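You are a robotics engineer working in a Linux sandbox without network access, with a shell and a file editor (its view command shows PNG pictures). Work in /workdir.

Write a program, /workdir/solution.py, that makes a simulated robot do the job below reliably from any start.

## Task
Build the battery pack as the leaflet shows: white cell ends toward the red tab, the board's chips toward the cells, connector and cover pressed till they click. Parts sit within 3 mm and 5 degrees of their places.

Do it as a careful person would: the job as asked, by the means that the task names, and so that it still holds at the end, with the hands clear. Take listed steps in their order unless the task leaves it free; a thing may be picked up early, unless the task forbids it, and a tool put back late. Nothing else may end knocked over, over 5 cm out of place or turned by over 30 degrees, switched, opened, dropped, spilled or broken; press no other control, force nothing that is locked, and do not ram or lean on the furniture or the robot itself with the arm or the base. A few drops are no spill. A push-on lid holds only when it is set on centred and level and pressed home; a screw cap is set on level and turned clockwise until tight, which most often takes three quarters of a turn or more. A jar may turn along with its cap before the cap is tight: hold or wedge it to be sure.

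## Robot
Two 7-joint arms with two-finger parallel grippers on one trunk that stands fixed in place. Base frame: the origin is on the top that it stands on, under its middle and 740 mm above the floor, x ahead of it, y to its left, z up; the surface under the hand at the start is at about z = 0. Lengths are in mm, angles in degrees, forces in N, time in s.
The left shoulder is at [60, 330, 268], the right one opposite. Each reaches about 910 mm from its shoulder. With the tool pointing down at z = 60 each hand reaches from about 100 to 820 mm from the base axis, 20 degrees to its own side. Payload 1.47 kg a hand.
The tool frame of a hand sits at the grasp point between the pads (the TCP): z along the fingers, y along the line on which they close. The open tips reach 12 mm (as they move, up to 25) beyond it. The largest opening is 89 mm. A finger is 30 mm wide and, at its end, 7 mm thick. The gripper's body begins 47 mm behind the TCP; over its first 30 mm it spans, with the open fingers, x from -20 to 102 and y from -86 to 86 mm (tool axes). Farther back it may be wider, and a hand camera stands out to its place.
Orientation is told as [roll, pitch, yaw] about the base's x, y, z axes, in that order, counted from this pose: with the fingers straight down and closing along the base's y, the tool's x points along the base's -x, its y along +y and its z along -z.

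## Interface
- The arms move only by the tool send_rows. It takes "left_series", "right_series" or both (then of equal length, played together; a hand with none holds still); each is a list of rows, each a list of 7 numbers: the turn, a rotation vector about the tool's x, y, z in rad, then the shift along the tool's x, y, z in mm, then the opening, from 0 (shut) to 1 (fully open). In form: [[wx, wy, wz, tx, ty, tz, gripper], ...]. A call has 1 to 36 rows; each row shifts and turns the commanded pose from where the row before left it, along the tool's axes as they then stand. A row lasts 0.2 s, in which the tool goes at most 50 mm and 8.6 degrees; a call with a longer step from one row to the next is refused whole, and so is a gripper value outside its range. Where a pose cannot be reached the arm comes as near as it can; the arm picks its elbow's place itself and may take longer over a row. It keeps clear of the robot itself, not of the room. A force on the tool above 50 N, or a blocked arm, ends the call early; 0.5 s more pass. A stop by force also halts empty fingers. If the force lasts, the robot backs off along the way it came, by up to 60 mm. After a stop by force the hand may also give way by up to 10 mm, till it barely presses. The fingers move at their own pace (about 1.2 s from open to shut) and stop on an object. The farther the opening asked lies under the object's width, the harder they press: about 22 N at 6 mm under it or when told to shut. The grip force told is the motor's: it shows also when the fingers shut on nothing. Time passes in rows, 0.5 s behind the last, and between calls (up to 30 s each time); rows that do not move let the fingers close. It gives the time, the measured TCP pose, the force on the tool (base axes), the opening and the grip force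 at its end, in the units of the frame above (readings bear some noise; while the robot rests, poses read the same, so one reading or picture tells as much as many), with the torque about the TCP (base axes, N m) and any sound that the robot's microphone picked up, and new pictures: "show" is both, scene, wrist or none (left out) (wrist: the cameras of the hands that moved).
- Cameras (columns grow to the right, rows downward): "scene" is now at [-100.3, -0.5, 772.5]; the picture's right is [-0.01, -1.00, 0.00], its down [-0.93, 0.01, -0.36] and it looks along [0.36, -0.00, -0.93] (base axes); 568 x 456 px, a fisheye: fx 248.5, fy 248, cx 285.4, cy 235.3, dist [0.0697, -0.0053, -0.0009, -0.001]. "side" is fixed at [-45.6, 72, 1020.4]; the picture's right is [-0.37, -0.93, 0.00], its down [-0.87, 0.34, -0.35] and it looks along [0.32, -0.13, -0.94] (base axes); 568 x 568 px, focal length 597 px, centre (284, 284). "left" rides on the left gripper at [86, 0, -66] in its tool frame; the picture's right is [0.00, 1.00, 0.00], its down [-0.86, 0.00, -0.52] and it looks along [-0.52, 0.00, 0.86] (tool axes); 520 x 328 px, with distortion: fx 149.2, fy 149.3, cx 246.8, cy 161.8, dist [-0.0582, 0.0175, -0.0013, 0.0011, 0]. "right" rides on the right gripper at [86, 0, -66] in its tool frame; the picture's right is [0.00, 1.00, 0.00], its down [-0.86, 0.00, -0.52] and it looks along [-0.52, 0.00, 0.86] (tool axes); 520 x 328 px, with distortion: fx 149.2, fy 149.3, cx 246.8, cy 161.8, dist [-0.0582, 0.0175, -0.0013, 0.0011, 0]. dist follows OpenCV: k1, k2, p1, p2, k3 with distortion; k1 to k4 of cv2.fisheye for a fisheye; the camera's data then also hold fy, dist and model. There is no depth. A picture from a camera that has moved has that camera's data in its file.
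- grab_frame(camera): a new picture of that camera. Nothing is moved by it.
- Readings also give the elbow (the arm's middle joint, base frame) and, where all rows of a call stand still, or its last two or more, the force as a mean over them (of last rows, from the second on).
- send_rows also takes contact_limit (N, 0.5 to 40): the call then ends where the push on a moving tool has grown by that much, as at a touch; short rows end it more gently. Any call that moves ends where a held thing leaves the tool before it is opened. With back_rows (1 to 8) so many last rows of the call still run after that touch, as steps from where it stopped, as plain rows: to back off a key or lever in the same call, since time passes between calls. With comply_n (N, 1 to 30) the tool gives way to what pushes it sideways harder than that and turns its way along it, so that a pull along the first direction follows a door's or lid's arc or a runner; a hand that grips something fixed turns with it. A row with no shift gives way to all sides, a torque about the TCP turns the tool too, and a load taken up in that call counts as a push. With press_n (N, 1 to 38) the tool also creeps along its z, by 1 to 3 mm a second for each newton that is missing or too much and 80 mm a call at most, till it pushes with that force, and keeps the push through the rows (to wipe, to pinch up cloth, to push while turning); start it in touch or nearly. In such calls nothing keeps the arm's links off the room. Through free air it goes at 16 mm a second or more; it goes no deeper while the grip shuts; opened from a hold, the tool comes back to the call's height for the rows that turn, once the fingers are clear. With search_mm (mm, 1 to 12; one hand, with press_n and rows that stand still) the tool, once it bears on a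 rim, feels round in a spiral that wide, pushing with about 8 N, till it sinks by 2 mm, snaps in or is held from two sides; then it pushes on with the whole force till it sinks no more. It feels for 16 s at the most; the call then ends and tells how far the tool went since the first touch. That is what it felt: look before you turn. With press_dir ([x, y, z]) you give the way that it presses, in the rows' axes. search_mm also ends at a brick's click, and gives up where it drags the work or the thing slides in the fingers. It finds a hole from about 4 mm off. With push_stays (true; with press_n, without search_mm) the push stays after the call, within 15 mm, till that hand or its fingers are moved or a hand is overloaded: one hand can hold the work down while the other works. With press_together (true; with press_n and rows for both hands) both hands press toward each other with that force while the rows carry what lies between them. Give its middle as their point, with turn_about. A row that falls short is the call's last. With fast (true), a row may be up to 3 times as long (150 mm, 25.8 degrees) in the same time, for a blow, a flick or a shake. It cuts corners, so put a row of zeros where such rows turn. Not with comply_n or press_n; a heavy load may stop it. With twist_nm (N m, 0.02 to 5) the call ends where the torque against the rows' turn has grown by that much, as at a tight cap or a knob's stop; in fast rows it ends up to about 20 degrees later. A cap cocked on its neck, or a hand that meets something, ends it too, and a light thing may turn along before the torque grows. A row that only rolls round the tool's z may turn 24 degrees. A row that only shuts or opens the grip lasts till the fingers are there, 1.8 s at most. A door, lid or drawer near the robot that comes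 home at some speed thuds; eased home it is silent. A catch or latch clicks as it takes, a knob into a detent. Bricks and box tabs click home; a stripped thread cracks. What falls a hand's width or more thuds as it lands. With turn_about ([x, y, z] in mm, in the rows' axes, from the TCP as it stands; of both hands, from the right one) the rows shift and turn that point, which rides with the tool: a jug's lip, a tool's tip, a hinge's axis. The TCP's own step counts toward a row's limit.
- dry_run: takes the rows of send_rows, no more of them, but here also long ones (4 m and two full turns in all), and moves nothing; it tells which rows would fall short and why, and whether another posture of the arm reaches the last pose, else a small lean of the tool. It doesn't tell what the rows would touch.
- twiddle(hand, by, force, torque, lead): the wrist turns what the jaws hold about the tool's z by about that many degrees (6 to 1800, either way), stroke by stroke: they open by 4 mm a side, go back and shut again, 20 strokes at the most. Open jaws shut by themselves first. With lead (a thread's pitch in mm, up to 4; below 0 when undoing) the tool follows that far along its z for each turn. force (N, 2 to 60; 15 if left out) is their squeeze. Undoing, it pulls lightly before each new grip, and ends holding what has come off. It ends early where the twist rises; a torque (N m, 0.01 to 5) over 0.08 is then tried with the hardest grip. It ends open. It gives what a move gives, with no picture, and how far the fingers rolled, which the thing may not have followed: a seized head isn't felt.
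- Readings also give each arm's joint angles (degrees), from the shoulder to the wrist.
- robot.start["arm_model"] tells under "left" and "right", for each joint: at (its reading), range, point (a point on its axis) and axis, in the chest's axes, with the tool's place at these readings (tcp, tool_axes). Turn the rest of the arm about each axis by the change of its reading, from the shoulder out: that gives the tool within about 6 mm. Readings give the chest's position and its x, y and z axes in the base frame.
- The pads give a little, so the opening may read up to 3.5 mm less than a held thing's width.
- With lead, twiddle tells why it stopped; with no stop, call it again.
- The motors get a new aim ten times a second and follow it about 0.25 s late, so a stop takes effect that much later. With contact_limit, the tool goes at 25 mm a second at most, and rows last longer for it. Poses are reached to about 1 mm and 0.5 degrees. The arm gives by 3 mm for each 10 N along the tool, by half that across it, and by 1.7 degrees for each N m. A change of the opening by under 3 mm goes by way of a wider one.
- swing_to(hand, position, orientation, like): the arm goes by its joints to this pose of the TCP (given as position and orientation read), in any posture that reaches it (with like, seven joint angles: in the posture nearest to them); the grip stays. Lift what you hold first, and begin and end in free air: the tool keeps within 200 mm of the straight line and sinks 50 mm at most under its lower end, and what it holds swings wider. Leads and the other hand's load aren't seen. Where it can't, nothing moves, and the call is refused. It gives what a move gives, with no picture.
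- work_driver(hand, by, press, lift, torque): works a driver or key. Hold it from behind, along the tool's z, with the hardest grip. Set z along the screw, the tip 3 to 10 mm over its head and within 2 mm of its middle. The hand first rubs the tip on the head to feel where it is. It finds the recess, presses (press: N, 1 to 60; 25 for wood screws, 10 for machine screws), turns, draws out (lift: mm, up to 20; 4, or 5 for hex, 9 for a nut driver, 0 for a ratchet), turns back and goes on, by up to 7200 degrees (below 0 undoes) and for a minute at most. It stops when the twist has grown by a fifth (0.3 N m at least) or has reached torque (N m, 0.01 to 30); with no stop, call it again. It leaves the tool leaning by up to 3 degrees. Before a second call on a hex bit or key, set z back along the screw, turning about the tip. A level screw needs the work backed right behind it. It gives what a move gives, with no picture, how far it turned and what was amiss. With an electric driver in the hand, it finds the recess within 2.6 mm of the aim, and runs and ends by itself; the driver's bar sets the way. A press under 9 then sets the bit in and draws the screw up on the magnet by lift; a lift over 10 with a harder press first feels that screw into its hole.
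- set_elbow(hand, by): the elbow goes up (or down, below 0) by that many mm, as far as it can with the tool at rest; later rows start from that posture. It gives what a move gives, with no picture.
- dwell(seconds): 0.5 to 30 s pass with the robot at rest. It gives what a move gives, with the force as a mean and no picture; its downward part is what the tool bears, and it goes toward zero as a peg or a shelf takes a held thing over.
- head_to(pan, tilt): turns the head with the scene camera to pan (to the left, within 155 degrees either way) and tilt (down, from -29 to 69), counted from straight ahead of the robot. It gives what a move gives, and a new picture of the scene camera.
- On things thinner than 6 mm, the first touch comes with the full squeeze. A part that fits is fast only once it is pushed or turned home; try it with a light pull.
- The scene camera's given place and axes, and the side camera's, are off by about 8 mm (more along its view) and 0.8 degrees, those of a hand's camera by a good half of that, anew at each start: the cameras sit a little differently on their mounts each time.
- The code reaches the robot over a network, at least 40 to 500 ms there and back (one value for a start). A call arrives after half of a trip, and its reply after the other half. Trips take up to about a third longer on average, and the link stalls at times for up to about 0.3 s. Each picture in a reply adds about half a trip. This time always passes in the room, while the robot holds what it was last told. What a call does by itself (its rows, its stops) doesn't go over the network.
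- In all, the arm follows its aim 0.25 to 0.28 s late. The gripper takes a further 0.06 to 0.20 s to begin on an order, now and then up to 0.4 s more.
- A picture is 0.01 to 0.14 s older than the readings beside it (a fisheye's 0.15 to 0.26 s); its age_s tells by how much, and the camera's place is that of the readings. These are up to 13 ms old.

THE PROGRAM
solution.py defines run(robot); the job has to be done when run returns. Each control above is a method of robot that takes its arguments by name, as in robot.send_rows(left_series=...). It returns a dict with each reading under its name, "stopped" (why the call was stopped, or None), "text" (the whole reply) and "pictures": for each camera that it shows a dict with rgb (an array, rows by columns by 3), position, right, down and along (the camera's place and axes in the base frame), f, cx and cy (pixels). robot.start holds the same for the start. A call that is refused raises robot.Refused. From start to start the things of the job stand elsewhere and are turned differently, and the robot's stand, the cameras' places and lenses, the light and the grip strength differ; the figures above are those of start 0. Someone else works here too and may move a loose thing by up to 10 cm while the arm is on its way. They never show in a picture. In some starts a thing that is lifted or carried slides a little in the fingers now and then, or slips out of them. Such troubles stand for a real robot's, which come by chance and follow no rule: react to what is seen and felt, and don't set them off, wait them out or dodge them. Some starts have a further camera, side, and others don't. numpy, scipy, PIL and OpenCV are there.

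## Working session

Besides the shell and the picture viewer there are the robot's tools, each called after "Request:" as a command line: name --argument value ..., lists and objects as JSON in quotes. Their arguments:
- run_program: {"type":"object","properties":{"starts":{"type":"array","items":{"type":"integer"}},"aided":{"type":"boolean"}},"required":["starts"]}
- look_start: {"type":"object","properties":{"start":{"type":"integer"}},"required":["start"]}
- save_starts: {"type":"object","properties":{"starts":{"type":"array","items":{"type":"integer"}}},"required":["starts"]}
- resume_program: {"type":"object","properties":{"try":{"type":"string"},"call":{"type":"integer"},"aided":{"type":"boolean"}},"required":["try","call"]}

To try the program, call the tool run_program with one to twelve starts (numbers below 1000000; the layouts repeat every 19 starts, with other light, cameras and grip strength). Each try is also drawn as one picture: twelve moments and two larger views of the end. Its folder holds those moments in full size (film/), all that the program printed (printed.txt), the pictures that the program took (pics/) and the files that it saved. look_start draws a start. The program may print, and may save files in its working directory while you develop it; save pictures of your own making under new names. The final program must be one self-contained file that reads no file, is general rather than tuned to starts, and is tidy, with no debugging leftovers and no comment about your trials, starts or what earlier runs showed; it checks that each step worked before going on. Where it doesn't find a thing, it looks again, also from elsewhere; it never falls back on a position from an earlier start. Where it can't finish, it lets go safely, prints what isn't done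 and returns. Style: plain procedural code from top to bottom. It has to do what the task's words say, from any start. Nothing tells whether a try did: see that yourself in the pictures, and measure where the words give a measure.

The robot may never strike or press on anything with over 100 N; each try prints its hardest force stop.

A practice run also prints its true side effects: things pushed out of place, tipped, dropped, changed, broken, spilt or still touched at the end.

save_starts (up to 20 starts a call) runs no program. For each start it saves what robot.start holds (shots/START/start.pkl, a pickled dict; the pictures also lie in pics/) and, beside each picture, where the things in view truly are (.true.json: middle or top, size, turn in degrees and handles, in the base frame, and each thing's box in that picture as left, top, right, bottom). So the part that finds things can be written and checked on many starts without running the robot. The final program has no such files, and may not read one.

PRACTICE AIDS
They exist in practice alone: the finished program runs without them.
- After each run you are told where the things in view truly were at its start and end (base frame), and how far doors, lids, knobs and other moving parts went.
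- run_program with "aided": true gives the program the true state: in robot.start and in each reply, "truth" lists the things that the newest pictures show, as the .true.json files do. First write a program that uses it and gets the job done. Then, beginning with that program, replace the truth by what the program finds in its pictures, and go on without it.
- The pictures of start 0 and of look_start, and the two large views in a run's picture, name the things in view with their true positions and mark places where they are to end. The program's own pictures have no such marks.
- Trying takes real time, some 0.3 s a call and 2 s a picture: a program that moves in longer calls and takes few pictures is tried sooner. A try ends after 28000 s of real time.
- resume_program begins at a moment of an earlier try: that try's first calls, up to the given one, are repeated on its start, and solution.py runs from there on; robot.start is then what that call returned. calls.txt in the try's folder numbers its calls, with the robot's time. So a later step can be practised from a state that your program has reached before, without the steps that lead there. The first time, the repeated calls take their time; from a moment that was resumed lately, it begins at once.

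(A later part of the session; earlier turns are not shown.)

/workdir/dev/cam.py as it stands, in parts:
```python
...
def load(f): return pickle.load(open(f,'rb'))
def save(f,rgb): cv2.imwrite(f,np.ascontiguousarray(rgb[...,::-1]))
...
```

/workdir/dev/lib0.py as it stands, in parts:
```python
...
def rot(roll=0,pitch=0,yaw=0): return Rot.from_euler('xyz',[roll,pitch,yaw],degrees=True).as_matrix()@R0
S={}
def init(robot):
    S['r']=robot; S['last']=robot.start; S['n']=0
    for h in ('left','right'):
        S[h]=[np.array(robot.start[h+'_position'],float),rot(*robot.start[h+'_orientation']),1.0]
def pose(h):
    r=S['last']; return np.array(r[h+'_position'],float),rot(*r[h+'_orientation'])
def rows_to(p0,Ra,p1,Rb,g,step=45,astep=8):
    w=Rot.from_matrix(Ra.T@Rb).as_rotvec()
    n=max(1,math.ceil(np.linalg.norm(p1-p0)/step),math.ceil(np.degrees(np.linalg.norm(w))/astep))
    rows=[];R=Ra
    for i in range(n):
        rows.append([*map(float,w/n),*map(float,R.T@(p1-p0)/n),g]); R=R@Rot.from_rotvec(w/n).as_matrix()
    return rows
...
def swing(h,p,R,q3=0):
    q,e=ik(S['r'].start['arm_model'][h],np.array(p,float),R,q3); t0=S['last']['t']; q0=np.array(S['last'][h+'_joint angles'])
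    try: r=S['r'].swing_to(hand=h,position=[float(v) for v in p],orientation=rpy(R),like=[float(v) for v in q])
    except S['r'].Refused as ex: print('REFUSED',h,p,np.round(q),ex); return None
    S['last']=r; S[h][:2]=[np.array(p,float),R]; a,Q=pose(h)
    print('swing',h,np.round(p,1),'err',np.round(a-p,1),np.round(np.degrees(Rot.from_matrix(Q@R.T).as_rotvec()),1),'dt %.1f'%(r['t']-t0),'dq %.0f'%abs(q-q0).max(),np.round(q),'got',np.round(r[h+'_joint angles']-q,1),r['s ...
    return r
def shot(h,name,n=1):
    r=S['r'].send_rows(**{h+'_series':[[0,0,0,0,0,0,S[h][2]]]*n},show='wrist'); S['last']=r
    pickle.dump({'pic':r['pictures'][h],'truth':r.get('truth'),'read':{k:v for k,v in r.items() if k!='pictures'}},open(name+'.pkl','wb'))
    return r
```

View /workdir/tmp/a.png

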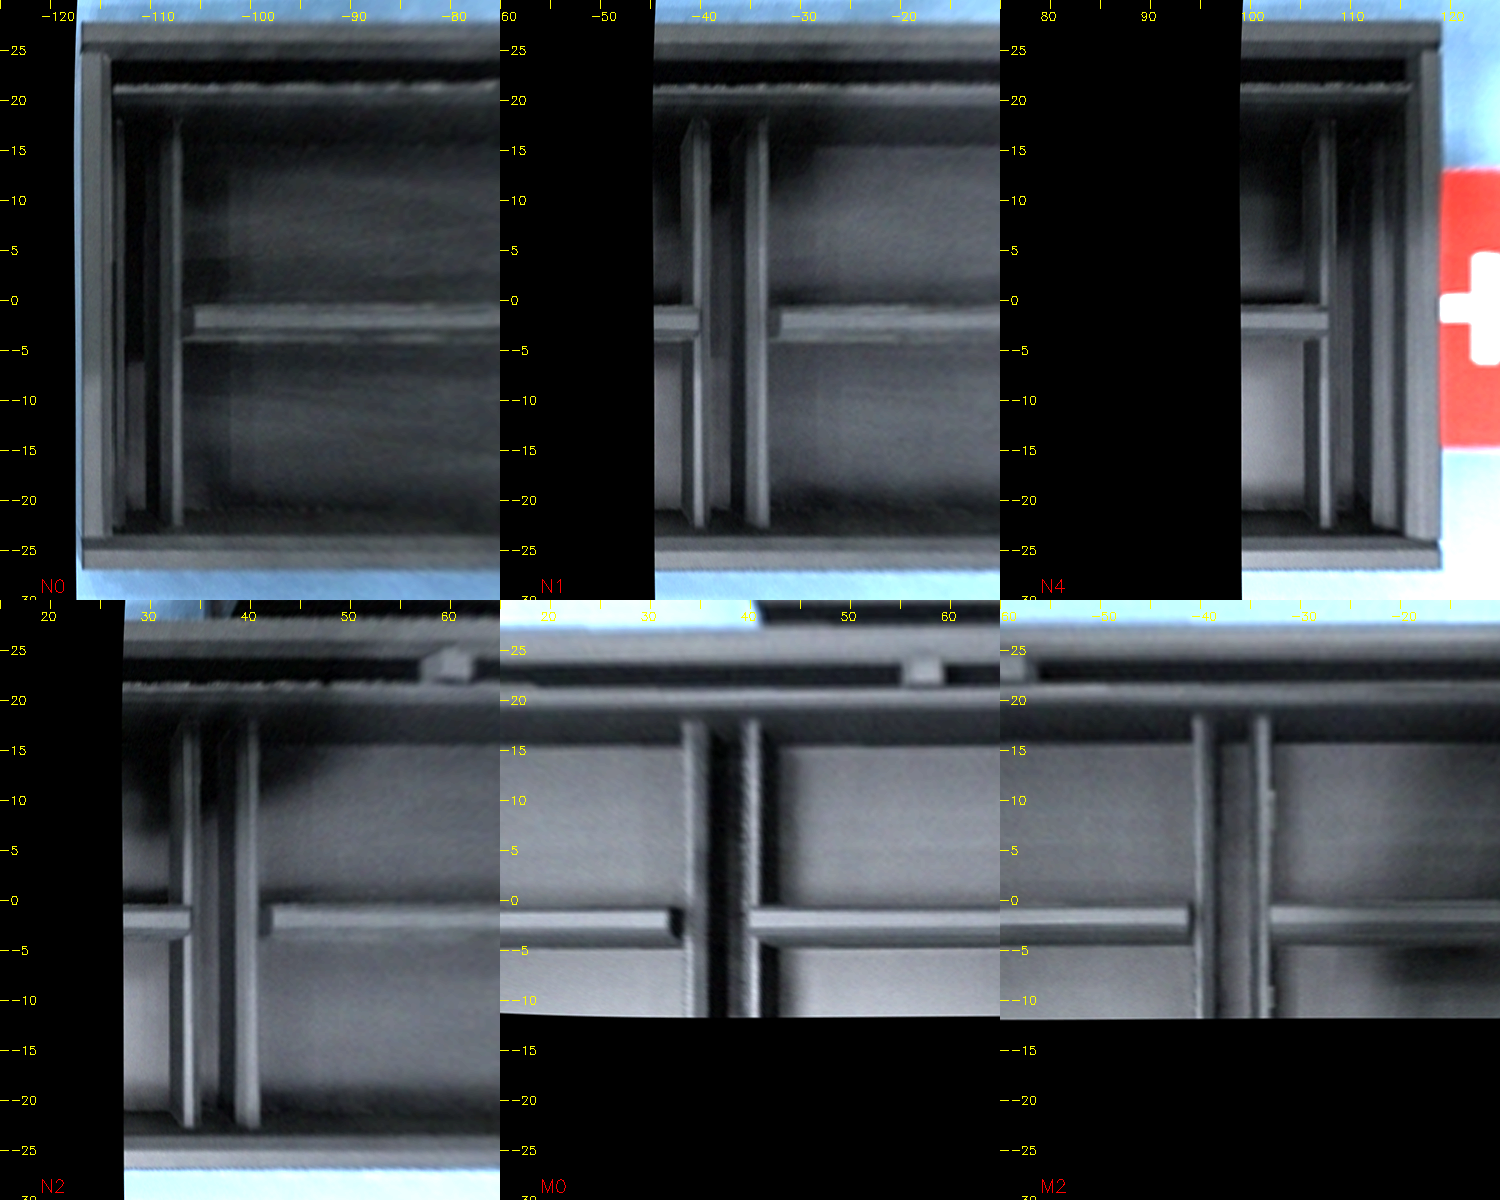

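```bash
cd /workdir/dev; export OMP_NUM_THREADS=1; python3 - <<'E'
from cam import *
import glob
T={}
for f in glob.glob('../shots/9/pics/*.true.json'):
    d=json.load(open(f)); d=d if isinstance(d,list) else d.get('things',d)
    for o in d: T[json.dumps({k:v for k,v in o.items() if k not in('box',)})]=1
for k in sorted(T): print(k)
ims=[load(f'../runs/005_start9/{n}.pkl')['pic']['rgb'] for n in ('H0','H1','H2','H3','H4','H5','H6','C0','C1','C2')]
ims=[cv2.resize(i,None,fx=1.7,fy=1.7,interpolation=cv2.INTER_CUBIC)[:360] for i in ims]
save('../tmp/a.png',np.vstack([np.hstack(ims[k:k+2]) for k in range(0,10,2)]))
E
cat ../runs/006_start9/printed.txt | tail -30 | cut -c1-250
```

```text
{"name": "battery cell", "centre": [176.0, 251.0, 9.0], "size": [65.0, 18.0, 18.0], "yaw": -147.0, "tilt": 0, "foot_top_z": [0.0, 18.0]}
{"name": "battery cell", "centre": [227.0, 151.0, 9.0], "size": [65.0, 18.0, 18.0], "yaw": -74.0, "tilt": 0, "foot_top_z": [0.0, 18.0]}
{"name": "battery cell", "centre": [258.0, 378.0, 9.0], "size": [65.0, 18.0, 18.0], "yaw": 101.0, "tilt": 0, "foot_top_z": [0.0, 18.0]}
{"name": "battery cell", "centre": [310.0, 470.0, 9.0], "size": [65.0, 18.0, 18.0], "yaw": -59.0, "tilt": 0, "foot_top_z": [0.0, 18.0]}
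{"name": "battery cell", "centre": [378.0, 210.0, 13.0], "size": [65.0, 18.0, 18.0], "yaw": -112.0, "tilt": 7, "foot_top_z": [0.0, 26.0]}
{"name": "battery cell", "centre": [526.0, 277.0, 9.0], "size": [65.0, 18.0, 18.0], "yaw": -71.0, "tilt": 0, "foot_top_z": [0.0, 18.0]}
{"name": "battery cover", "centre": [457.0, 29.0, 10.0], "size": [240.0, 56.0, 19.0], "yaw": -86.0, "tilt": 0, "foot_top_z": [0.0, 19.0]}
{"name": "battery shell", "centre": [336.0, 34.0, 6.0], "size": [252.0, 74.0, 12.0], "yaw": -90.0, "tilt": 0, "foot_top_z": [0.0, 12.0]}
{"name": "connector block", "centre": [479.0, -363.0, 8.0], "size": [36.0, 10.0, 16.0], "yaw": 159.0, "tilt": 0, "foot_top_z": [0.0, 16.0]}
{"name": "contact plate", "centre": [288.0, -169.0, 13.0], "size": [3.0, 40.0, 18.0], "yaw": -73.0, "tilt": 0, "foot_top_z": [4.0, 22.0]}
{"name": "contact plate", "centre": [300.0, -207.0, 13.0], "size": [3.0, 40.0, 18.0], "yaw": -73.0, "tilt": 0, "foot_top_z": [4.0, 22.0]}
{"name": "contact plate", "centre": [312.0, -245.0, 13.0], "size": [3.0, 40.0, 18.0], "yaw": -73.0, "tilt": 0, "foot_top_z": [4.0, 22.0]}
{"name": "contact plate", "centre": [323.0, -284.0, 13.0], "size": [3.0, 40.0, 18.0], "yaw": -73.0, "tilt": 0, "foot_top_z": [4.0, 22.0]}
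{"name": "protection board", "centre": [368.0, -207.0, 13.0], "size": [110.0, 2.0, 18.0], "yaw": -73.0, "tilt": 0, "foot_top_z": [4.0, 22.0]}
{"name": "ribbed cell holder", "centre": [370.0, 302.0, 4.0], "size": [180.0, 140.0, 8.0], "yaw": -90.0, "tilt": 0, "foot_top_z": [0.0, 8.0]}
{"name": "slotted plate holder", "centre": [330.0, -219.0, 5.0], "size": [170.0, 115.0, 10.0], "yaw": -73.0, "tilt": 0, "foot_top_z": [0.0, 10.0]}
right -> [447.3 -18.   42. ] err [ 0.   0.2 -1.3] [-0.1  0.3 -0. ] F [0.0, 0.7, -0.2] w 88.9 None t 75.7 [44.3, 18.2, -4.8, 133.0, -39.7, 17.6, -102.8]
right -> [412.9  78.3  42. ] err [-1.1 -0.2 -0.8] [-0.1  0.2 -0.2] F [-0.5, 0.6, 0.0] w 88.9 None t 78.5 [51.8, 24.5, 0.1, 121.7, -37.4, 26.4, -94.8]
right -> [412.9  78.3 102. ] err [-0.  -0.4 -0.9] [ 0.   0.2 -0.1] F [0.1, 0.2, -0.6] w 88.9 None t 81.3 [49.2, 16.8, 3.8, 121.7, -31.7, 33.4, -101.3]
swing right [250 -60 120] err [-0.4 -0.5 -0.1] [0.2 0.  0.1] dt 2.3 dq 66 [ 55. -17.   0. 154.  -0.  43. -35.] got [-1.5 -0.2  1.4  0.2  0.8 -0.1 -0.9] None
swing right [250 -30  35] err [0.3 0.5 0.2] [-0.1  0.1  0.2] dt 3.4 dq 94 [ 58.   2.   0. 153.  -0.  25.  58.] got [-6.1  0.2  6.  -0.3 -0.5  0.4  0.1] None
yaw -180
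right [0, 0, 35] 0.3 right hand would fall short: row 1 (row 1: the arm would meet the robot's body; short by 71.0 mm and 0.0 degrees; no clear posture reaches the last pose from here)
yaw -180
right [0, 0, 35] 1 right hand would fall short: row 1 (row 1: the arm would meet the robot's body; short by 71.0 mm and 0.0 degrees; no clear posture reaches the last pose from here)
swing right [250 -30  35] err [0.1 0.5 0.1] [-0.1 -0.   0. ] dt 2.6 dq 45 [ 58.   2.   0. 153.  -0.  25.  13.] got [-8.2  0.2  8.2 -0.2 -1.   0.3  0.8] None
yaw -135
right [0, 0, 35] 0.3 right hand would fall short: row 1 (row 1: the arm would meet the robot's body; short by 101.0 mm and 0.0 degrees; no clear posture reaches the last pose from here)
yaw -135
right [0, 0, 35] 1 right hand would fall short: row 1 (row 1: the arm would meet the robot's body; short by 101.0 mm and 0.0 degrees; no clear posture reaches the last pose from here)
swing right [250 -30  35] err [0.1 0.4 0. ] [-0.1 -0.1  0. ] dt 2.5 dq 46 [ 58.   2.   0. 153.  -0.  25. -32.] got [-10.4   0.1  10.4  -0.1  -1.4   0.1   1. ] None
yaw -90
right [0, 0, 35] 0.3 right hand would fall short: row 1 (row 1: the arm would meet the robot's body; short by 115.0 mm and 0.0 degrees; no clear posture reaches the last pose from here)
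yaw -90
right [0, 0, 35] 1 right hand would fall short: row 1 (row 1: the arm would meet the robot's body; short by 115.0 mm and 0.0 degrees; no clear posture reaches the last pose from here)
swing right [250 -30  35] err [ 0.1 -0.3  0. ] [ 0.1 -0.1 -0.1] dt 2.6 dq 46 [ 58.   2.   0. 153.  -0.  25. -77.] got [-12.7  -0.   12.5   0.2  -1.3  -0.2   1. ] None
yaw -45
right [0, 0, 35] 0.3 right hand would fall short: row 1 (row 1: the arm would meet the robot's body; short by 88.0 mm and 0.0 degrees; no clear posture reaches the last pose from here)
yaw -45
right [0, 0, 35] 1 right hand would fall short: row 1 (row 1: the arm would meet the robot's body; short by 88.0 mm and 0.0 degrees; no clear posture reaches the last pose from here)
swing right [250 -30  35] err [-0.2  0.1 -0.1] [0.2 0.  0. ] dt 2.6 dq 46 [  58.    2.    0.  153.   -0.   25. -122.] got [-14.9   0.1  14.7   0.2  -1.1  -0.3   0.7] None
yaw 0
right [0, 0, 35] 0.3 right hand would fall short: row 1 (row 1: the arm would meet the robot's body; short by 123.0 mm and 0.0 degrees; no clear posture reaches the last pose from here)
yaw 0
right [0, 0, 35] 1 right hand would fall short: row 1 (row 1: the arm would meet the robot's body; short by 123.0 mm and 0.0 degrees; no clear posture reaches the last pose from here)
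right -> [250. -30. 150.] err [-1.5 -0.5  0.3] [ 0.  -0.2  0. ] F [-0.3, -0.5, 0.1] w 88.9 None t 100.5 [43.5, -16.7, 14.3, 147.3, 5.2, 48.9, -126.3]
```

View /workdir/tmp/a.png

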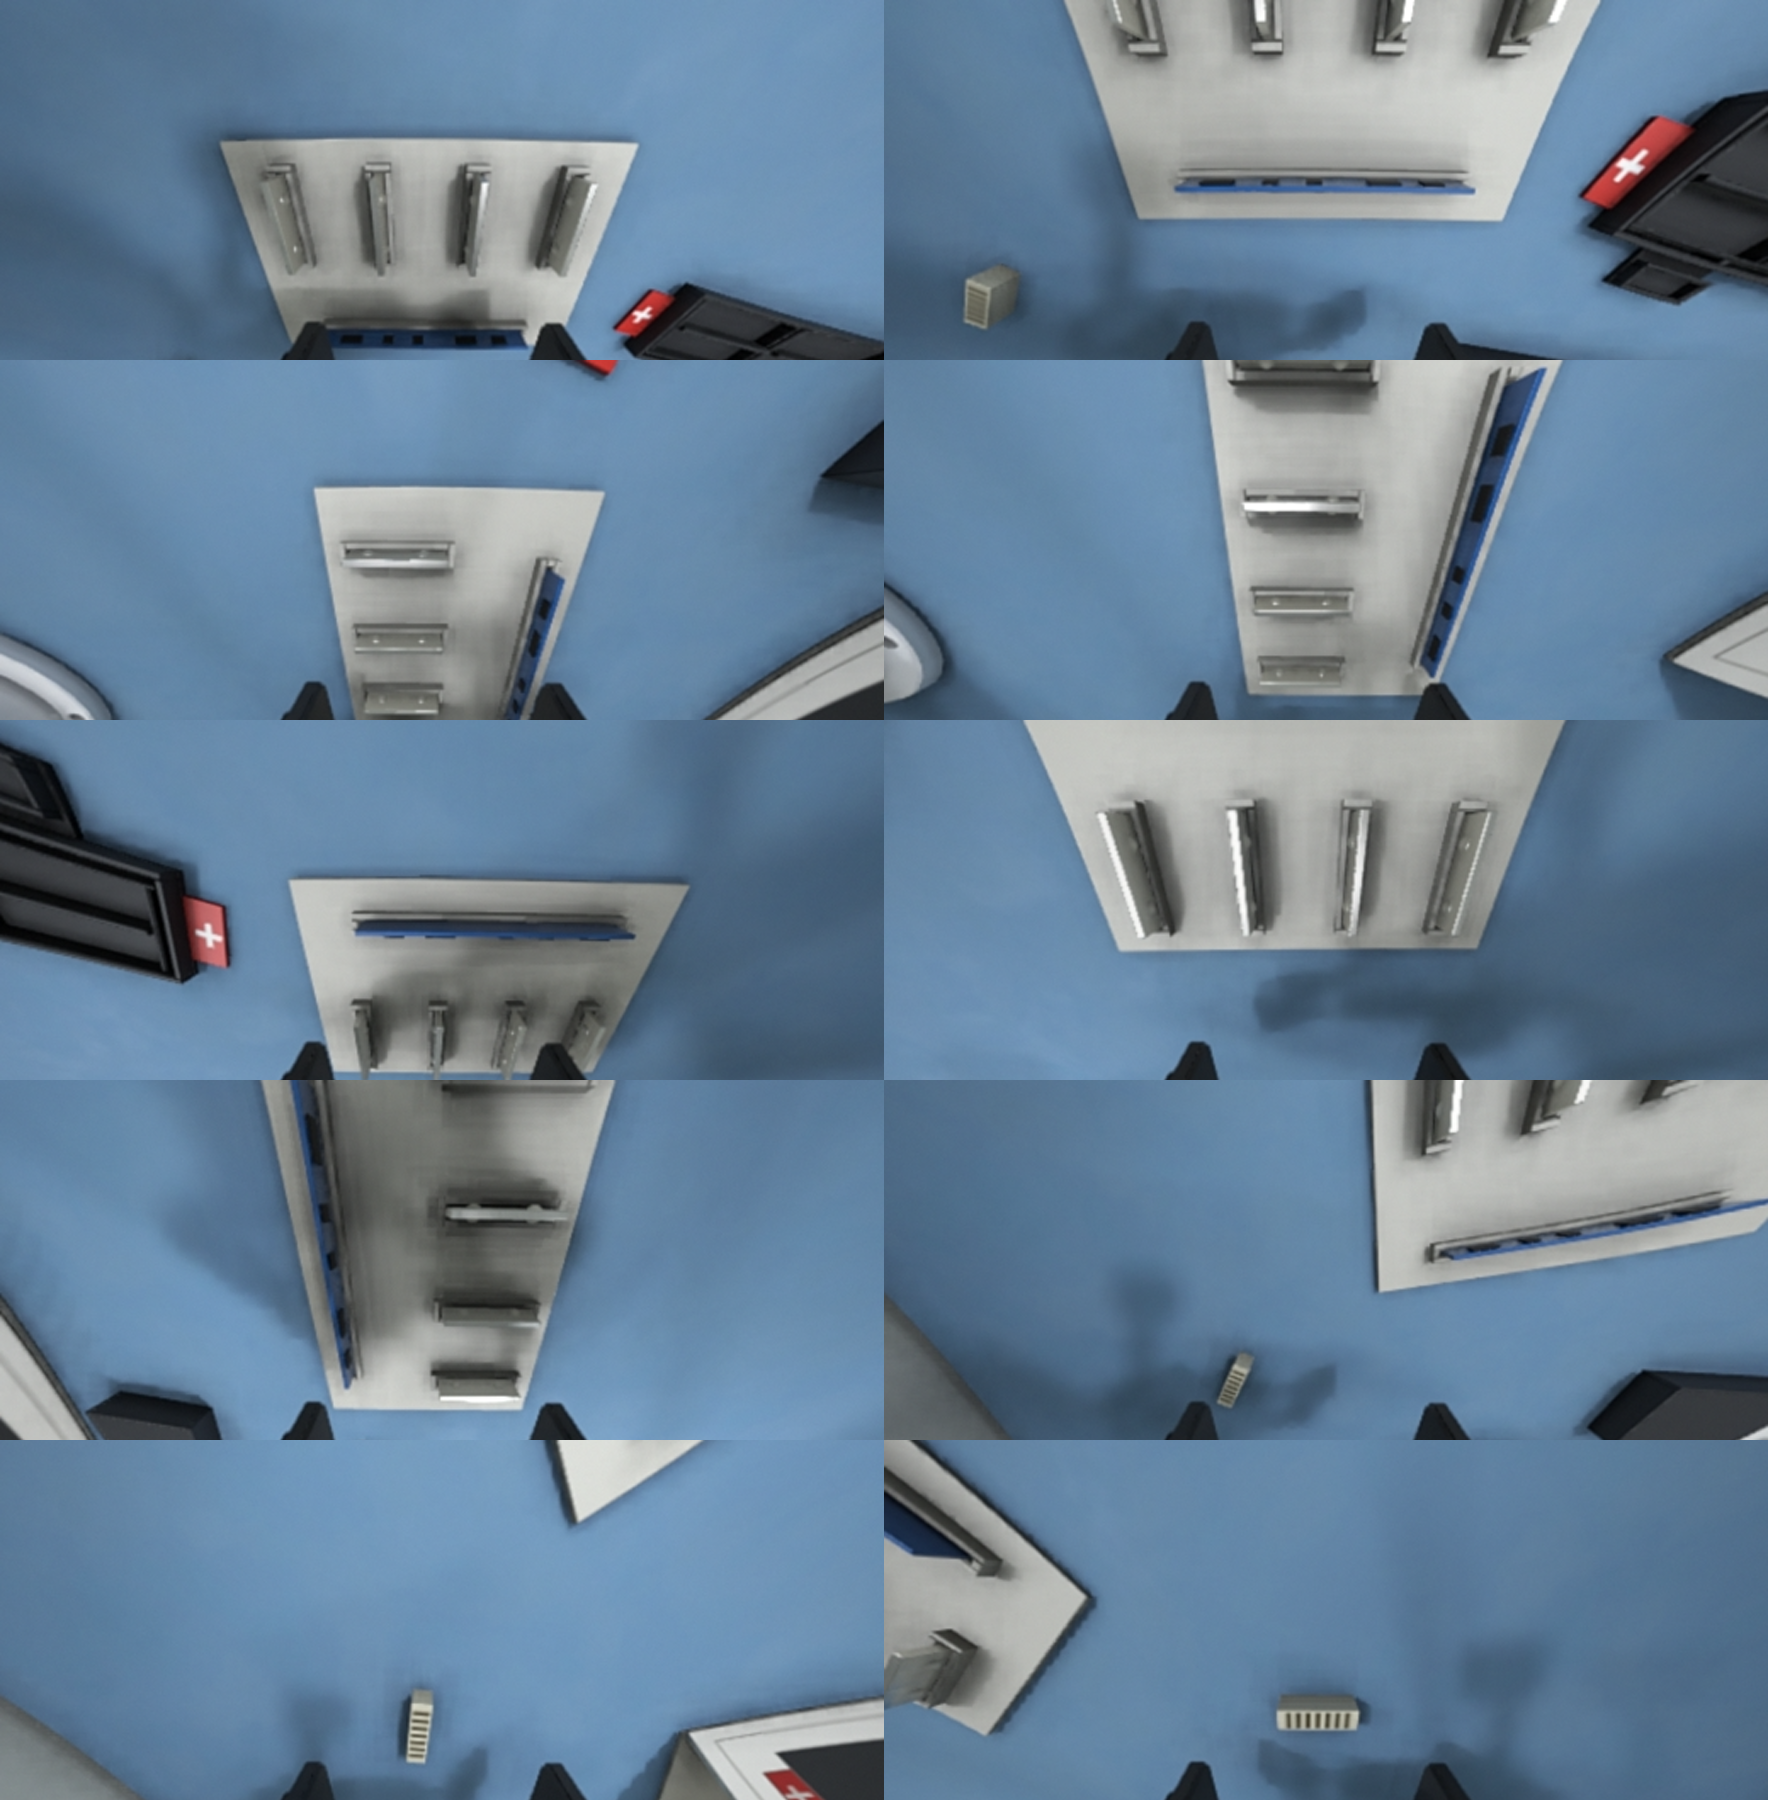

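```bash
cd /workdir/dev; cat > lib1.py <<'E'
def Rz(a): return Rot.from_euler('z',a,degrees=True).as_matrix()
def G(mm): return float(min(1,max(0,(mm+0.5)/89)))
def brief(r,h): return 'p %s F %s M %s w %s gf %s st %s t %s'%(r[h+'_position'],r[h+'_wrist_force'],r[h+'_moment'],r[h+'_width'],r[h+'_grasp_force'],r['stopped'],r['t'])
def still(h,n=1,g=None,**kw):
    if g is not None: S[h][2]=g
    r=S['r'].send_rows(**{h+'_series':[[0,0,0,0,0,0,S[h][2]]]*n},**kw); S['last']=r; return r
def mv(h,p,R=None,g=None,step=45,pad=0,**kw):
    p0,Ra,g0=S[h]; p=np.array(p,float); R=Ra if R is None else R; g=g0 if g is None else g
    rows=rows_to(p0,Ra,p,R,g,step,8)+[[0,0,0,0,0,0,g]]*pad
    r=S['r'].send_rows(**{h+'_series':rows},**kw); S['last']=r; S[h]=[p,R,g]
    if r['stopped']: S[h][:2]=pose(h)
    return r
def exact(h,p,R=None,g=None,step=45):
    R=S[h][1] if R is None else R; p=np.array(p,float)
    mv(h,p,R,g,step,1)
    for i in range(3):
        q,Q=pose(h); e=p-q; w=Rot.from_matrix(R@Q.T).as_rotvec()
        if np.abs(e).max()<0.35 and np.degrees(np.abs(w).max())<0.25: break
        mv(h,S[h][0]+e,Rot.from_rotvec(w).as_matrix()@S[h][1],pad=1)
    q,Q=pose(h); print('  exact',np.round(p,1),i,'err',np.round(q-p,2),np.round(np.degrees(Rot.from_matrix(Q@R.T).as_rotvec()),2),'cmd-',np.round(S[h][0]-p,1))
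def down(h,d,lim=3,step=1,**kw):
    r=mv(h,S[h][0]-[0,0,d],step=step,contact_limit=lim,**kw); print('  down',brief(r,h)); return r
def tell(r,*names):
    for o in r.get('truth') or []:
        if any(n in o['name'] for n in names): print('    ',o['name'],o['centre'],o['yaw'],o['tilt'],o['foot_top_z'])
C=np.array([324.54,42.25,0]); SY=-90.36; U=Rz(SY)
def sh(u,v,z): return C+U@[u,v,z]
E
cat > ex2.py <<'E'
def run(robot):
    init(robot); h='right'
    swing('left',[330,450,300],rot(0,0,150))
    swing('right',[300,-200,200],rot(0,0,-163))
    P=[[288.3,-168.9],[300,-207.1],[311.7,-245.4],[323.4,-283.6]]
    for k,(p,u) in enumerate(zip(P,(-110.4,-36.8,36.8,110.4))):
        R=rot(0,0,-163)
        swing(h,[*p,90],R); still(h,1,G(16))
        exact(h,[*p,52],R); shot(h,f'P{k}a'); down(h,12.5,4,3)
        r=still(h,1,0); print('grip',brief(r,h)); r=still(h,2); print(brief(r,h))
        mv(h,S[h][0]+[0,0,15],step=5); mv(h,S[h][0]+[0,0,40]); r=shot(h,f'P{k}b'); print(brief(r,h)); tell(r,'plate')
        R=rot(0,0,SY-90)
        swing(h,sh(u,-2,90),R)
        offs=[(0,0)]
        if k==1: offs=[(1,0),(-1,0),(2,0),(-2,0),(3,0),(-3,0),(0,0)]
        if k==2: offs=[(0,1),(0,-1),(0,2),(0,-2),(0,3),(0,-3),(0,0)]
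        for du,dv in offs:
            print('plate',k,du,dv)
            exact(h,sh(u+du,-2+dv,51),R)
            if (du,dv)==(0,0): shot(h,f'P{k}c')
            r=down(h,16); print('   local',np.round(U.T@(pose(h)[0]-C),1))
            if (du,dv)!=(0,0): mv(h,[*S[h][0][:2],52],step=5)
        r=shot(h,f'P{k}d'); print(r['text'][:600] if k==0 else ''); tell(r,'plate','shell')
        still(h,1,G(10)); mv(h,S[h][0]+[0,0,15],step=5); mv(h,S[h][0]+[0,0,40]); r=shot(h,f'P{k}e'); tell(r,'plate','shell')
    p=[368,-207.3]; R=rot(0,0,-73)
    swing(h,[*p,90],R); still(h,1,G(16))
    exact(h,[*p,52],R); shot(h,'Ba'); down(h,12.5,4,3)
    r=still(h,1,0); print('grip',brief(r,h))
    mv(h,S[h][0]+[0,0,15],step=5); mv(h,S[h][0]+[0,0,40]); r=shot(h,'Bb'); print(brief(r,h)); tell(r,'board')
    R=rot(0,0,SY); swing(h,sh(0,21.5,90),R)
    for du,dv in [(0,.0),(0,1),(0,-1),(0,2),(0,-2),(1,0),(-1,0),(2,0),(-2,0),(0,0.01)]:
        print('board',du,dv); exact(h,sh(du,21.5+dv,51),R)
        r=down(h,16); print('   local',np.round(U.T@(pose(h)[0]-C),1))
        if dv!=0.01: mv(h,[*S[h][0][:2],52],step=5)
    r=shot(h,'Bd'); tell(r,'board','shell')
    still(h,1,G(10)); mv(h,S[h][0]+[0,0,15],step=5); mv(h,S[h][0]+[0,0,60]); r=shot(h,'Be'); tell(r,'board','shell','plate')
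E
cat lib0.py lib1.py ex2.py > ../solution.py
```

```text
(no output)
```

Request:
run_program --starts '[9]' --aided true

```text
start 9: the program ran to its end; ended at 339 s after 236 calls; force stops 0; side effects: none; picture: runs/007_start9/film.png
truly, at the start (base frame, mm): battery shell middle [336.0, 34.0, 6.0], turned -90.0 degrees; battery cell middle [378.0, 210.0, 13.0], turned -112.0 degrees; battery cell middle [227.0, 151.0, 9.0], turned -74.0 degrees; battery cell middle [310.0, 470.0, 9.0], turned -59.0 degrees; battery cell middle [176.0, 251.0, 9.0], turned -147.0 degrees; battery cell middle [258.0, 378.0, 9.0], turned 101.0 degrees; battery cell middle [526.0, 277.0, 9.0], turned -71.0 degrees; contact plate middle [288.0, -169.0, 13.0], turned -73.0 degrees; contact plate middle [300.0, -207.0, 13.0], turned -73.0 degrees; contact plate middle [312.0, -245.0, 13.0], turned -73.0 degrees; contact plate middle [323.0, -284.0, 13.0], turned -73.0 degrees; protection board middle [368.0, -207.0, 13.0], turned -73.0 degrees; connector block middle [479.0, -363.0, 8.0], turned 159.0 degrees; battery cover middle [457.0, 29.0, 10.0], turned -86.0 degrees; ribbed cell holder middle [370.0, 302.0, 4.0], turned -90.0 degrees; slotted plate holder middle [330.0, -219.0, 5.0], turned -73.0 degrees
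truly, at the end (base frame, mm): battery shell middle [335.0, 34.0, 6.0], turned -90.0 degrees; battery cell middle [378.0, 210.0, 13.0], turned -112.0 degrees; battery cell middle [227.0, 151.0, 9.0], turned -74.0 degrees; battery cell middle [310.0, 470.0, 9.0], turned -59.0 degrees; battery cell middle [176.0, 251.0, 9.0], turned -147.0 degrees; battery cell middle [258.0, 378.0, 9.0], turned 101.0 degrees; battery cell middle [526.0, 277.0, 9.0], turned -71.0 degrees; contact plate middle [322.0, 153.0, 12.0], turned -91.0 degrees; contact plate middle [322.0, 79.0, 12.0], turned -90.0 degrees; contact plate middle [322.0, 5.0, 12.0], turned -90.0 degrees; contact plate middle [321.0, -68.0, 12.0], turned -91.0 degrees; protection board middle [346.0, 43.0, 12.0], turned -91.0 degrees; connector block middle [479.0, -363.0, 8.0], turned 159.0 degrees; battery cover middle [457.0, 29.0, 10.0], turned -86.0 degrees; leaflet middle [619.0, -9.0, 133.0], turned -90.0 degrees; ribbed cell holder middle [370.0, 302.0, 4.0], turned -90.0 degrees
ow lies on the row's line, as far along as the tool got t 296.1
   local [ 0.1 19.5 48.4]
board 1 0
  exact [346.   41.1  51. ] 2 err [-0.13 -0.21  0.2 ] [ 0.2  -0.1  -0.34] cmd- [ 0.2 -0.7  0.1]
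  down p [346.2, 41.6, 47.2] F [-0.5, 0.2, 0.1] M [-0.02, 0.03, -0.01] w 2.1 gf 24.3 st stopped in row 7 (right hand): the force on the tool changed by as much as was asked; the commanded pose now lies on the row's line, as far along as the tool got t 304.2
   local [ 0.5 21.7 47.2]
board -1 0
  exact [346.   43.1  51. ] 2 err [-0.25  0.79 -0.2 ] [-0.3  -0.3  -0.34] cmd- [-0.2  1.2 -0.4]
  down p [345.8, 43.6, 47.5] F [0.4, 0.7, -0.7] M [-0.02, -0.03, 0.05] w 2.1 gf 24.1 st stopped in row 5 (right hand): the force on the tool changed by as much as was asked; the commanded pose now lies on the row's line, as far along as the tool got t 312.2
   local [-1.5 21.3 47.5]
board 2 0
  exact [346.   40.1  51. ] 0 err [-0.23  0.09 -0.3 ] [ 0.2  -0.1   0.16] cmd- [0. 0. 0.]
  down p [346.3, 40.6, 48.4] F [0.5, 0.2, 0.2] M [-0.02, 0.01, 0.02] w 2.1 gf 24.0 st stopped in row 5 (right hand): the force on the tool changed by as much as was asked; the commanded pose now lies on the row's line, as far along as the tool got t 316.4
   local [ 1.5 21.8 48.4]
board -2 0
  exact [346.1  44.1  51. ] 2 err [0.05 0.29 0.6 ] [0.   0.3  0.16] cmd- [1.1 1.  0.2]
  down p [346.5, 44.7, 47.6] F [-0.6, 0.5, 0.9] M [0.0, 0.02, 0.0] w 2.1 gf 23.8 st stopped in row 6 (right hand): the force on the tool changed by as much as was asked; the commanded pose now lies on the row's line, as far along as the tool got t 324.4
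   local [-2.6 21.9 47.6]
board 0 0.01
  exact [346.   42.1  51. ] 2 err [0.15 0.19 0.7 ] [ 0.2  -0.1  -0.34] cmd- [-0.2  0.6  0.7]
  down p [345.7, 42.3, 46.4] F [-0.2, -0.4, -0.8] M [-0.01, 0.01, 0.03] w 2.1 gf 23.8 st stopped in row 7 (right hand): the force on the tool changed by as much as was asked; the commanded pose now lies on the row's line, as far along as the tool got t 332.6
   local [-0.2 21.2 46.4]
     battery shell [335.0, 34.0, 6.0] -90.0 0 [0.0, 12.0]
     protection board [346.0, 43.0, 19.0] -91.0 1 [10.0, 29.0]
     battery shell [335.0, 34.0, 6.0] -90.0 0 [0.0, 12.0]
     contact plate [322.0, 153.0, 12.0] -91.0 0 [3.0, 21.0]
     contact plate [322.0, 79.0, 12.0] -90.0 0 [3.0, 21.0]
     contact plate [322.0, 5.0, 12.0] -90.0 0 [3.0, 21.0]
     contact plate [321.0, -68.0, 12.0] -91.0 0 [3.0, 21.0]
     protection board [346.0, 43.0, 12.0] -91.0 0 [3.0, 21.0]
```

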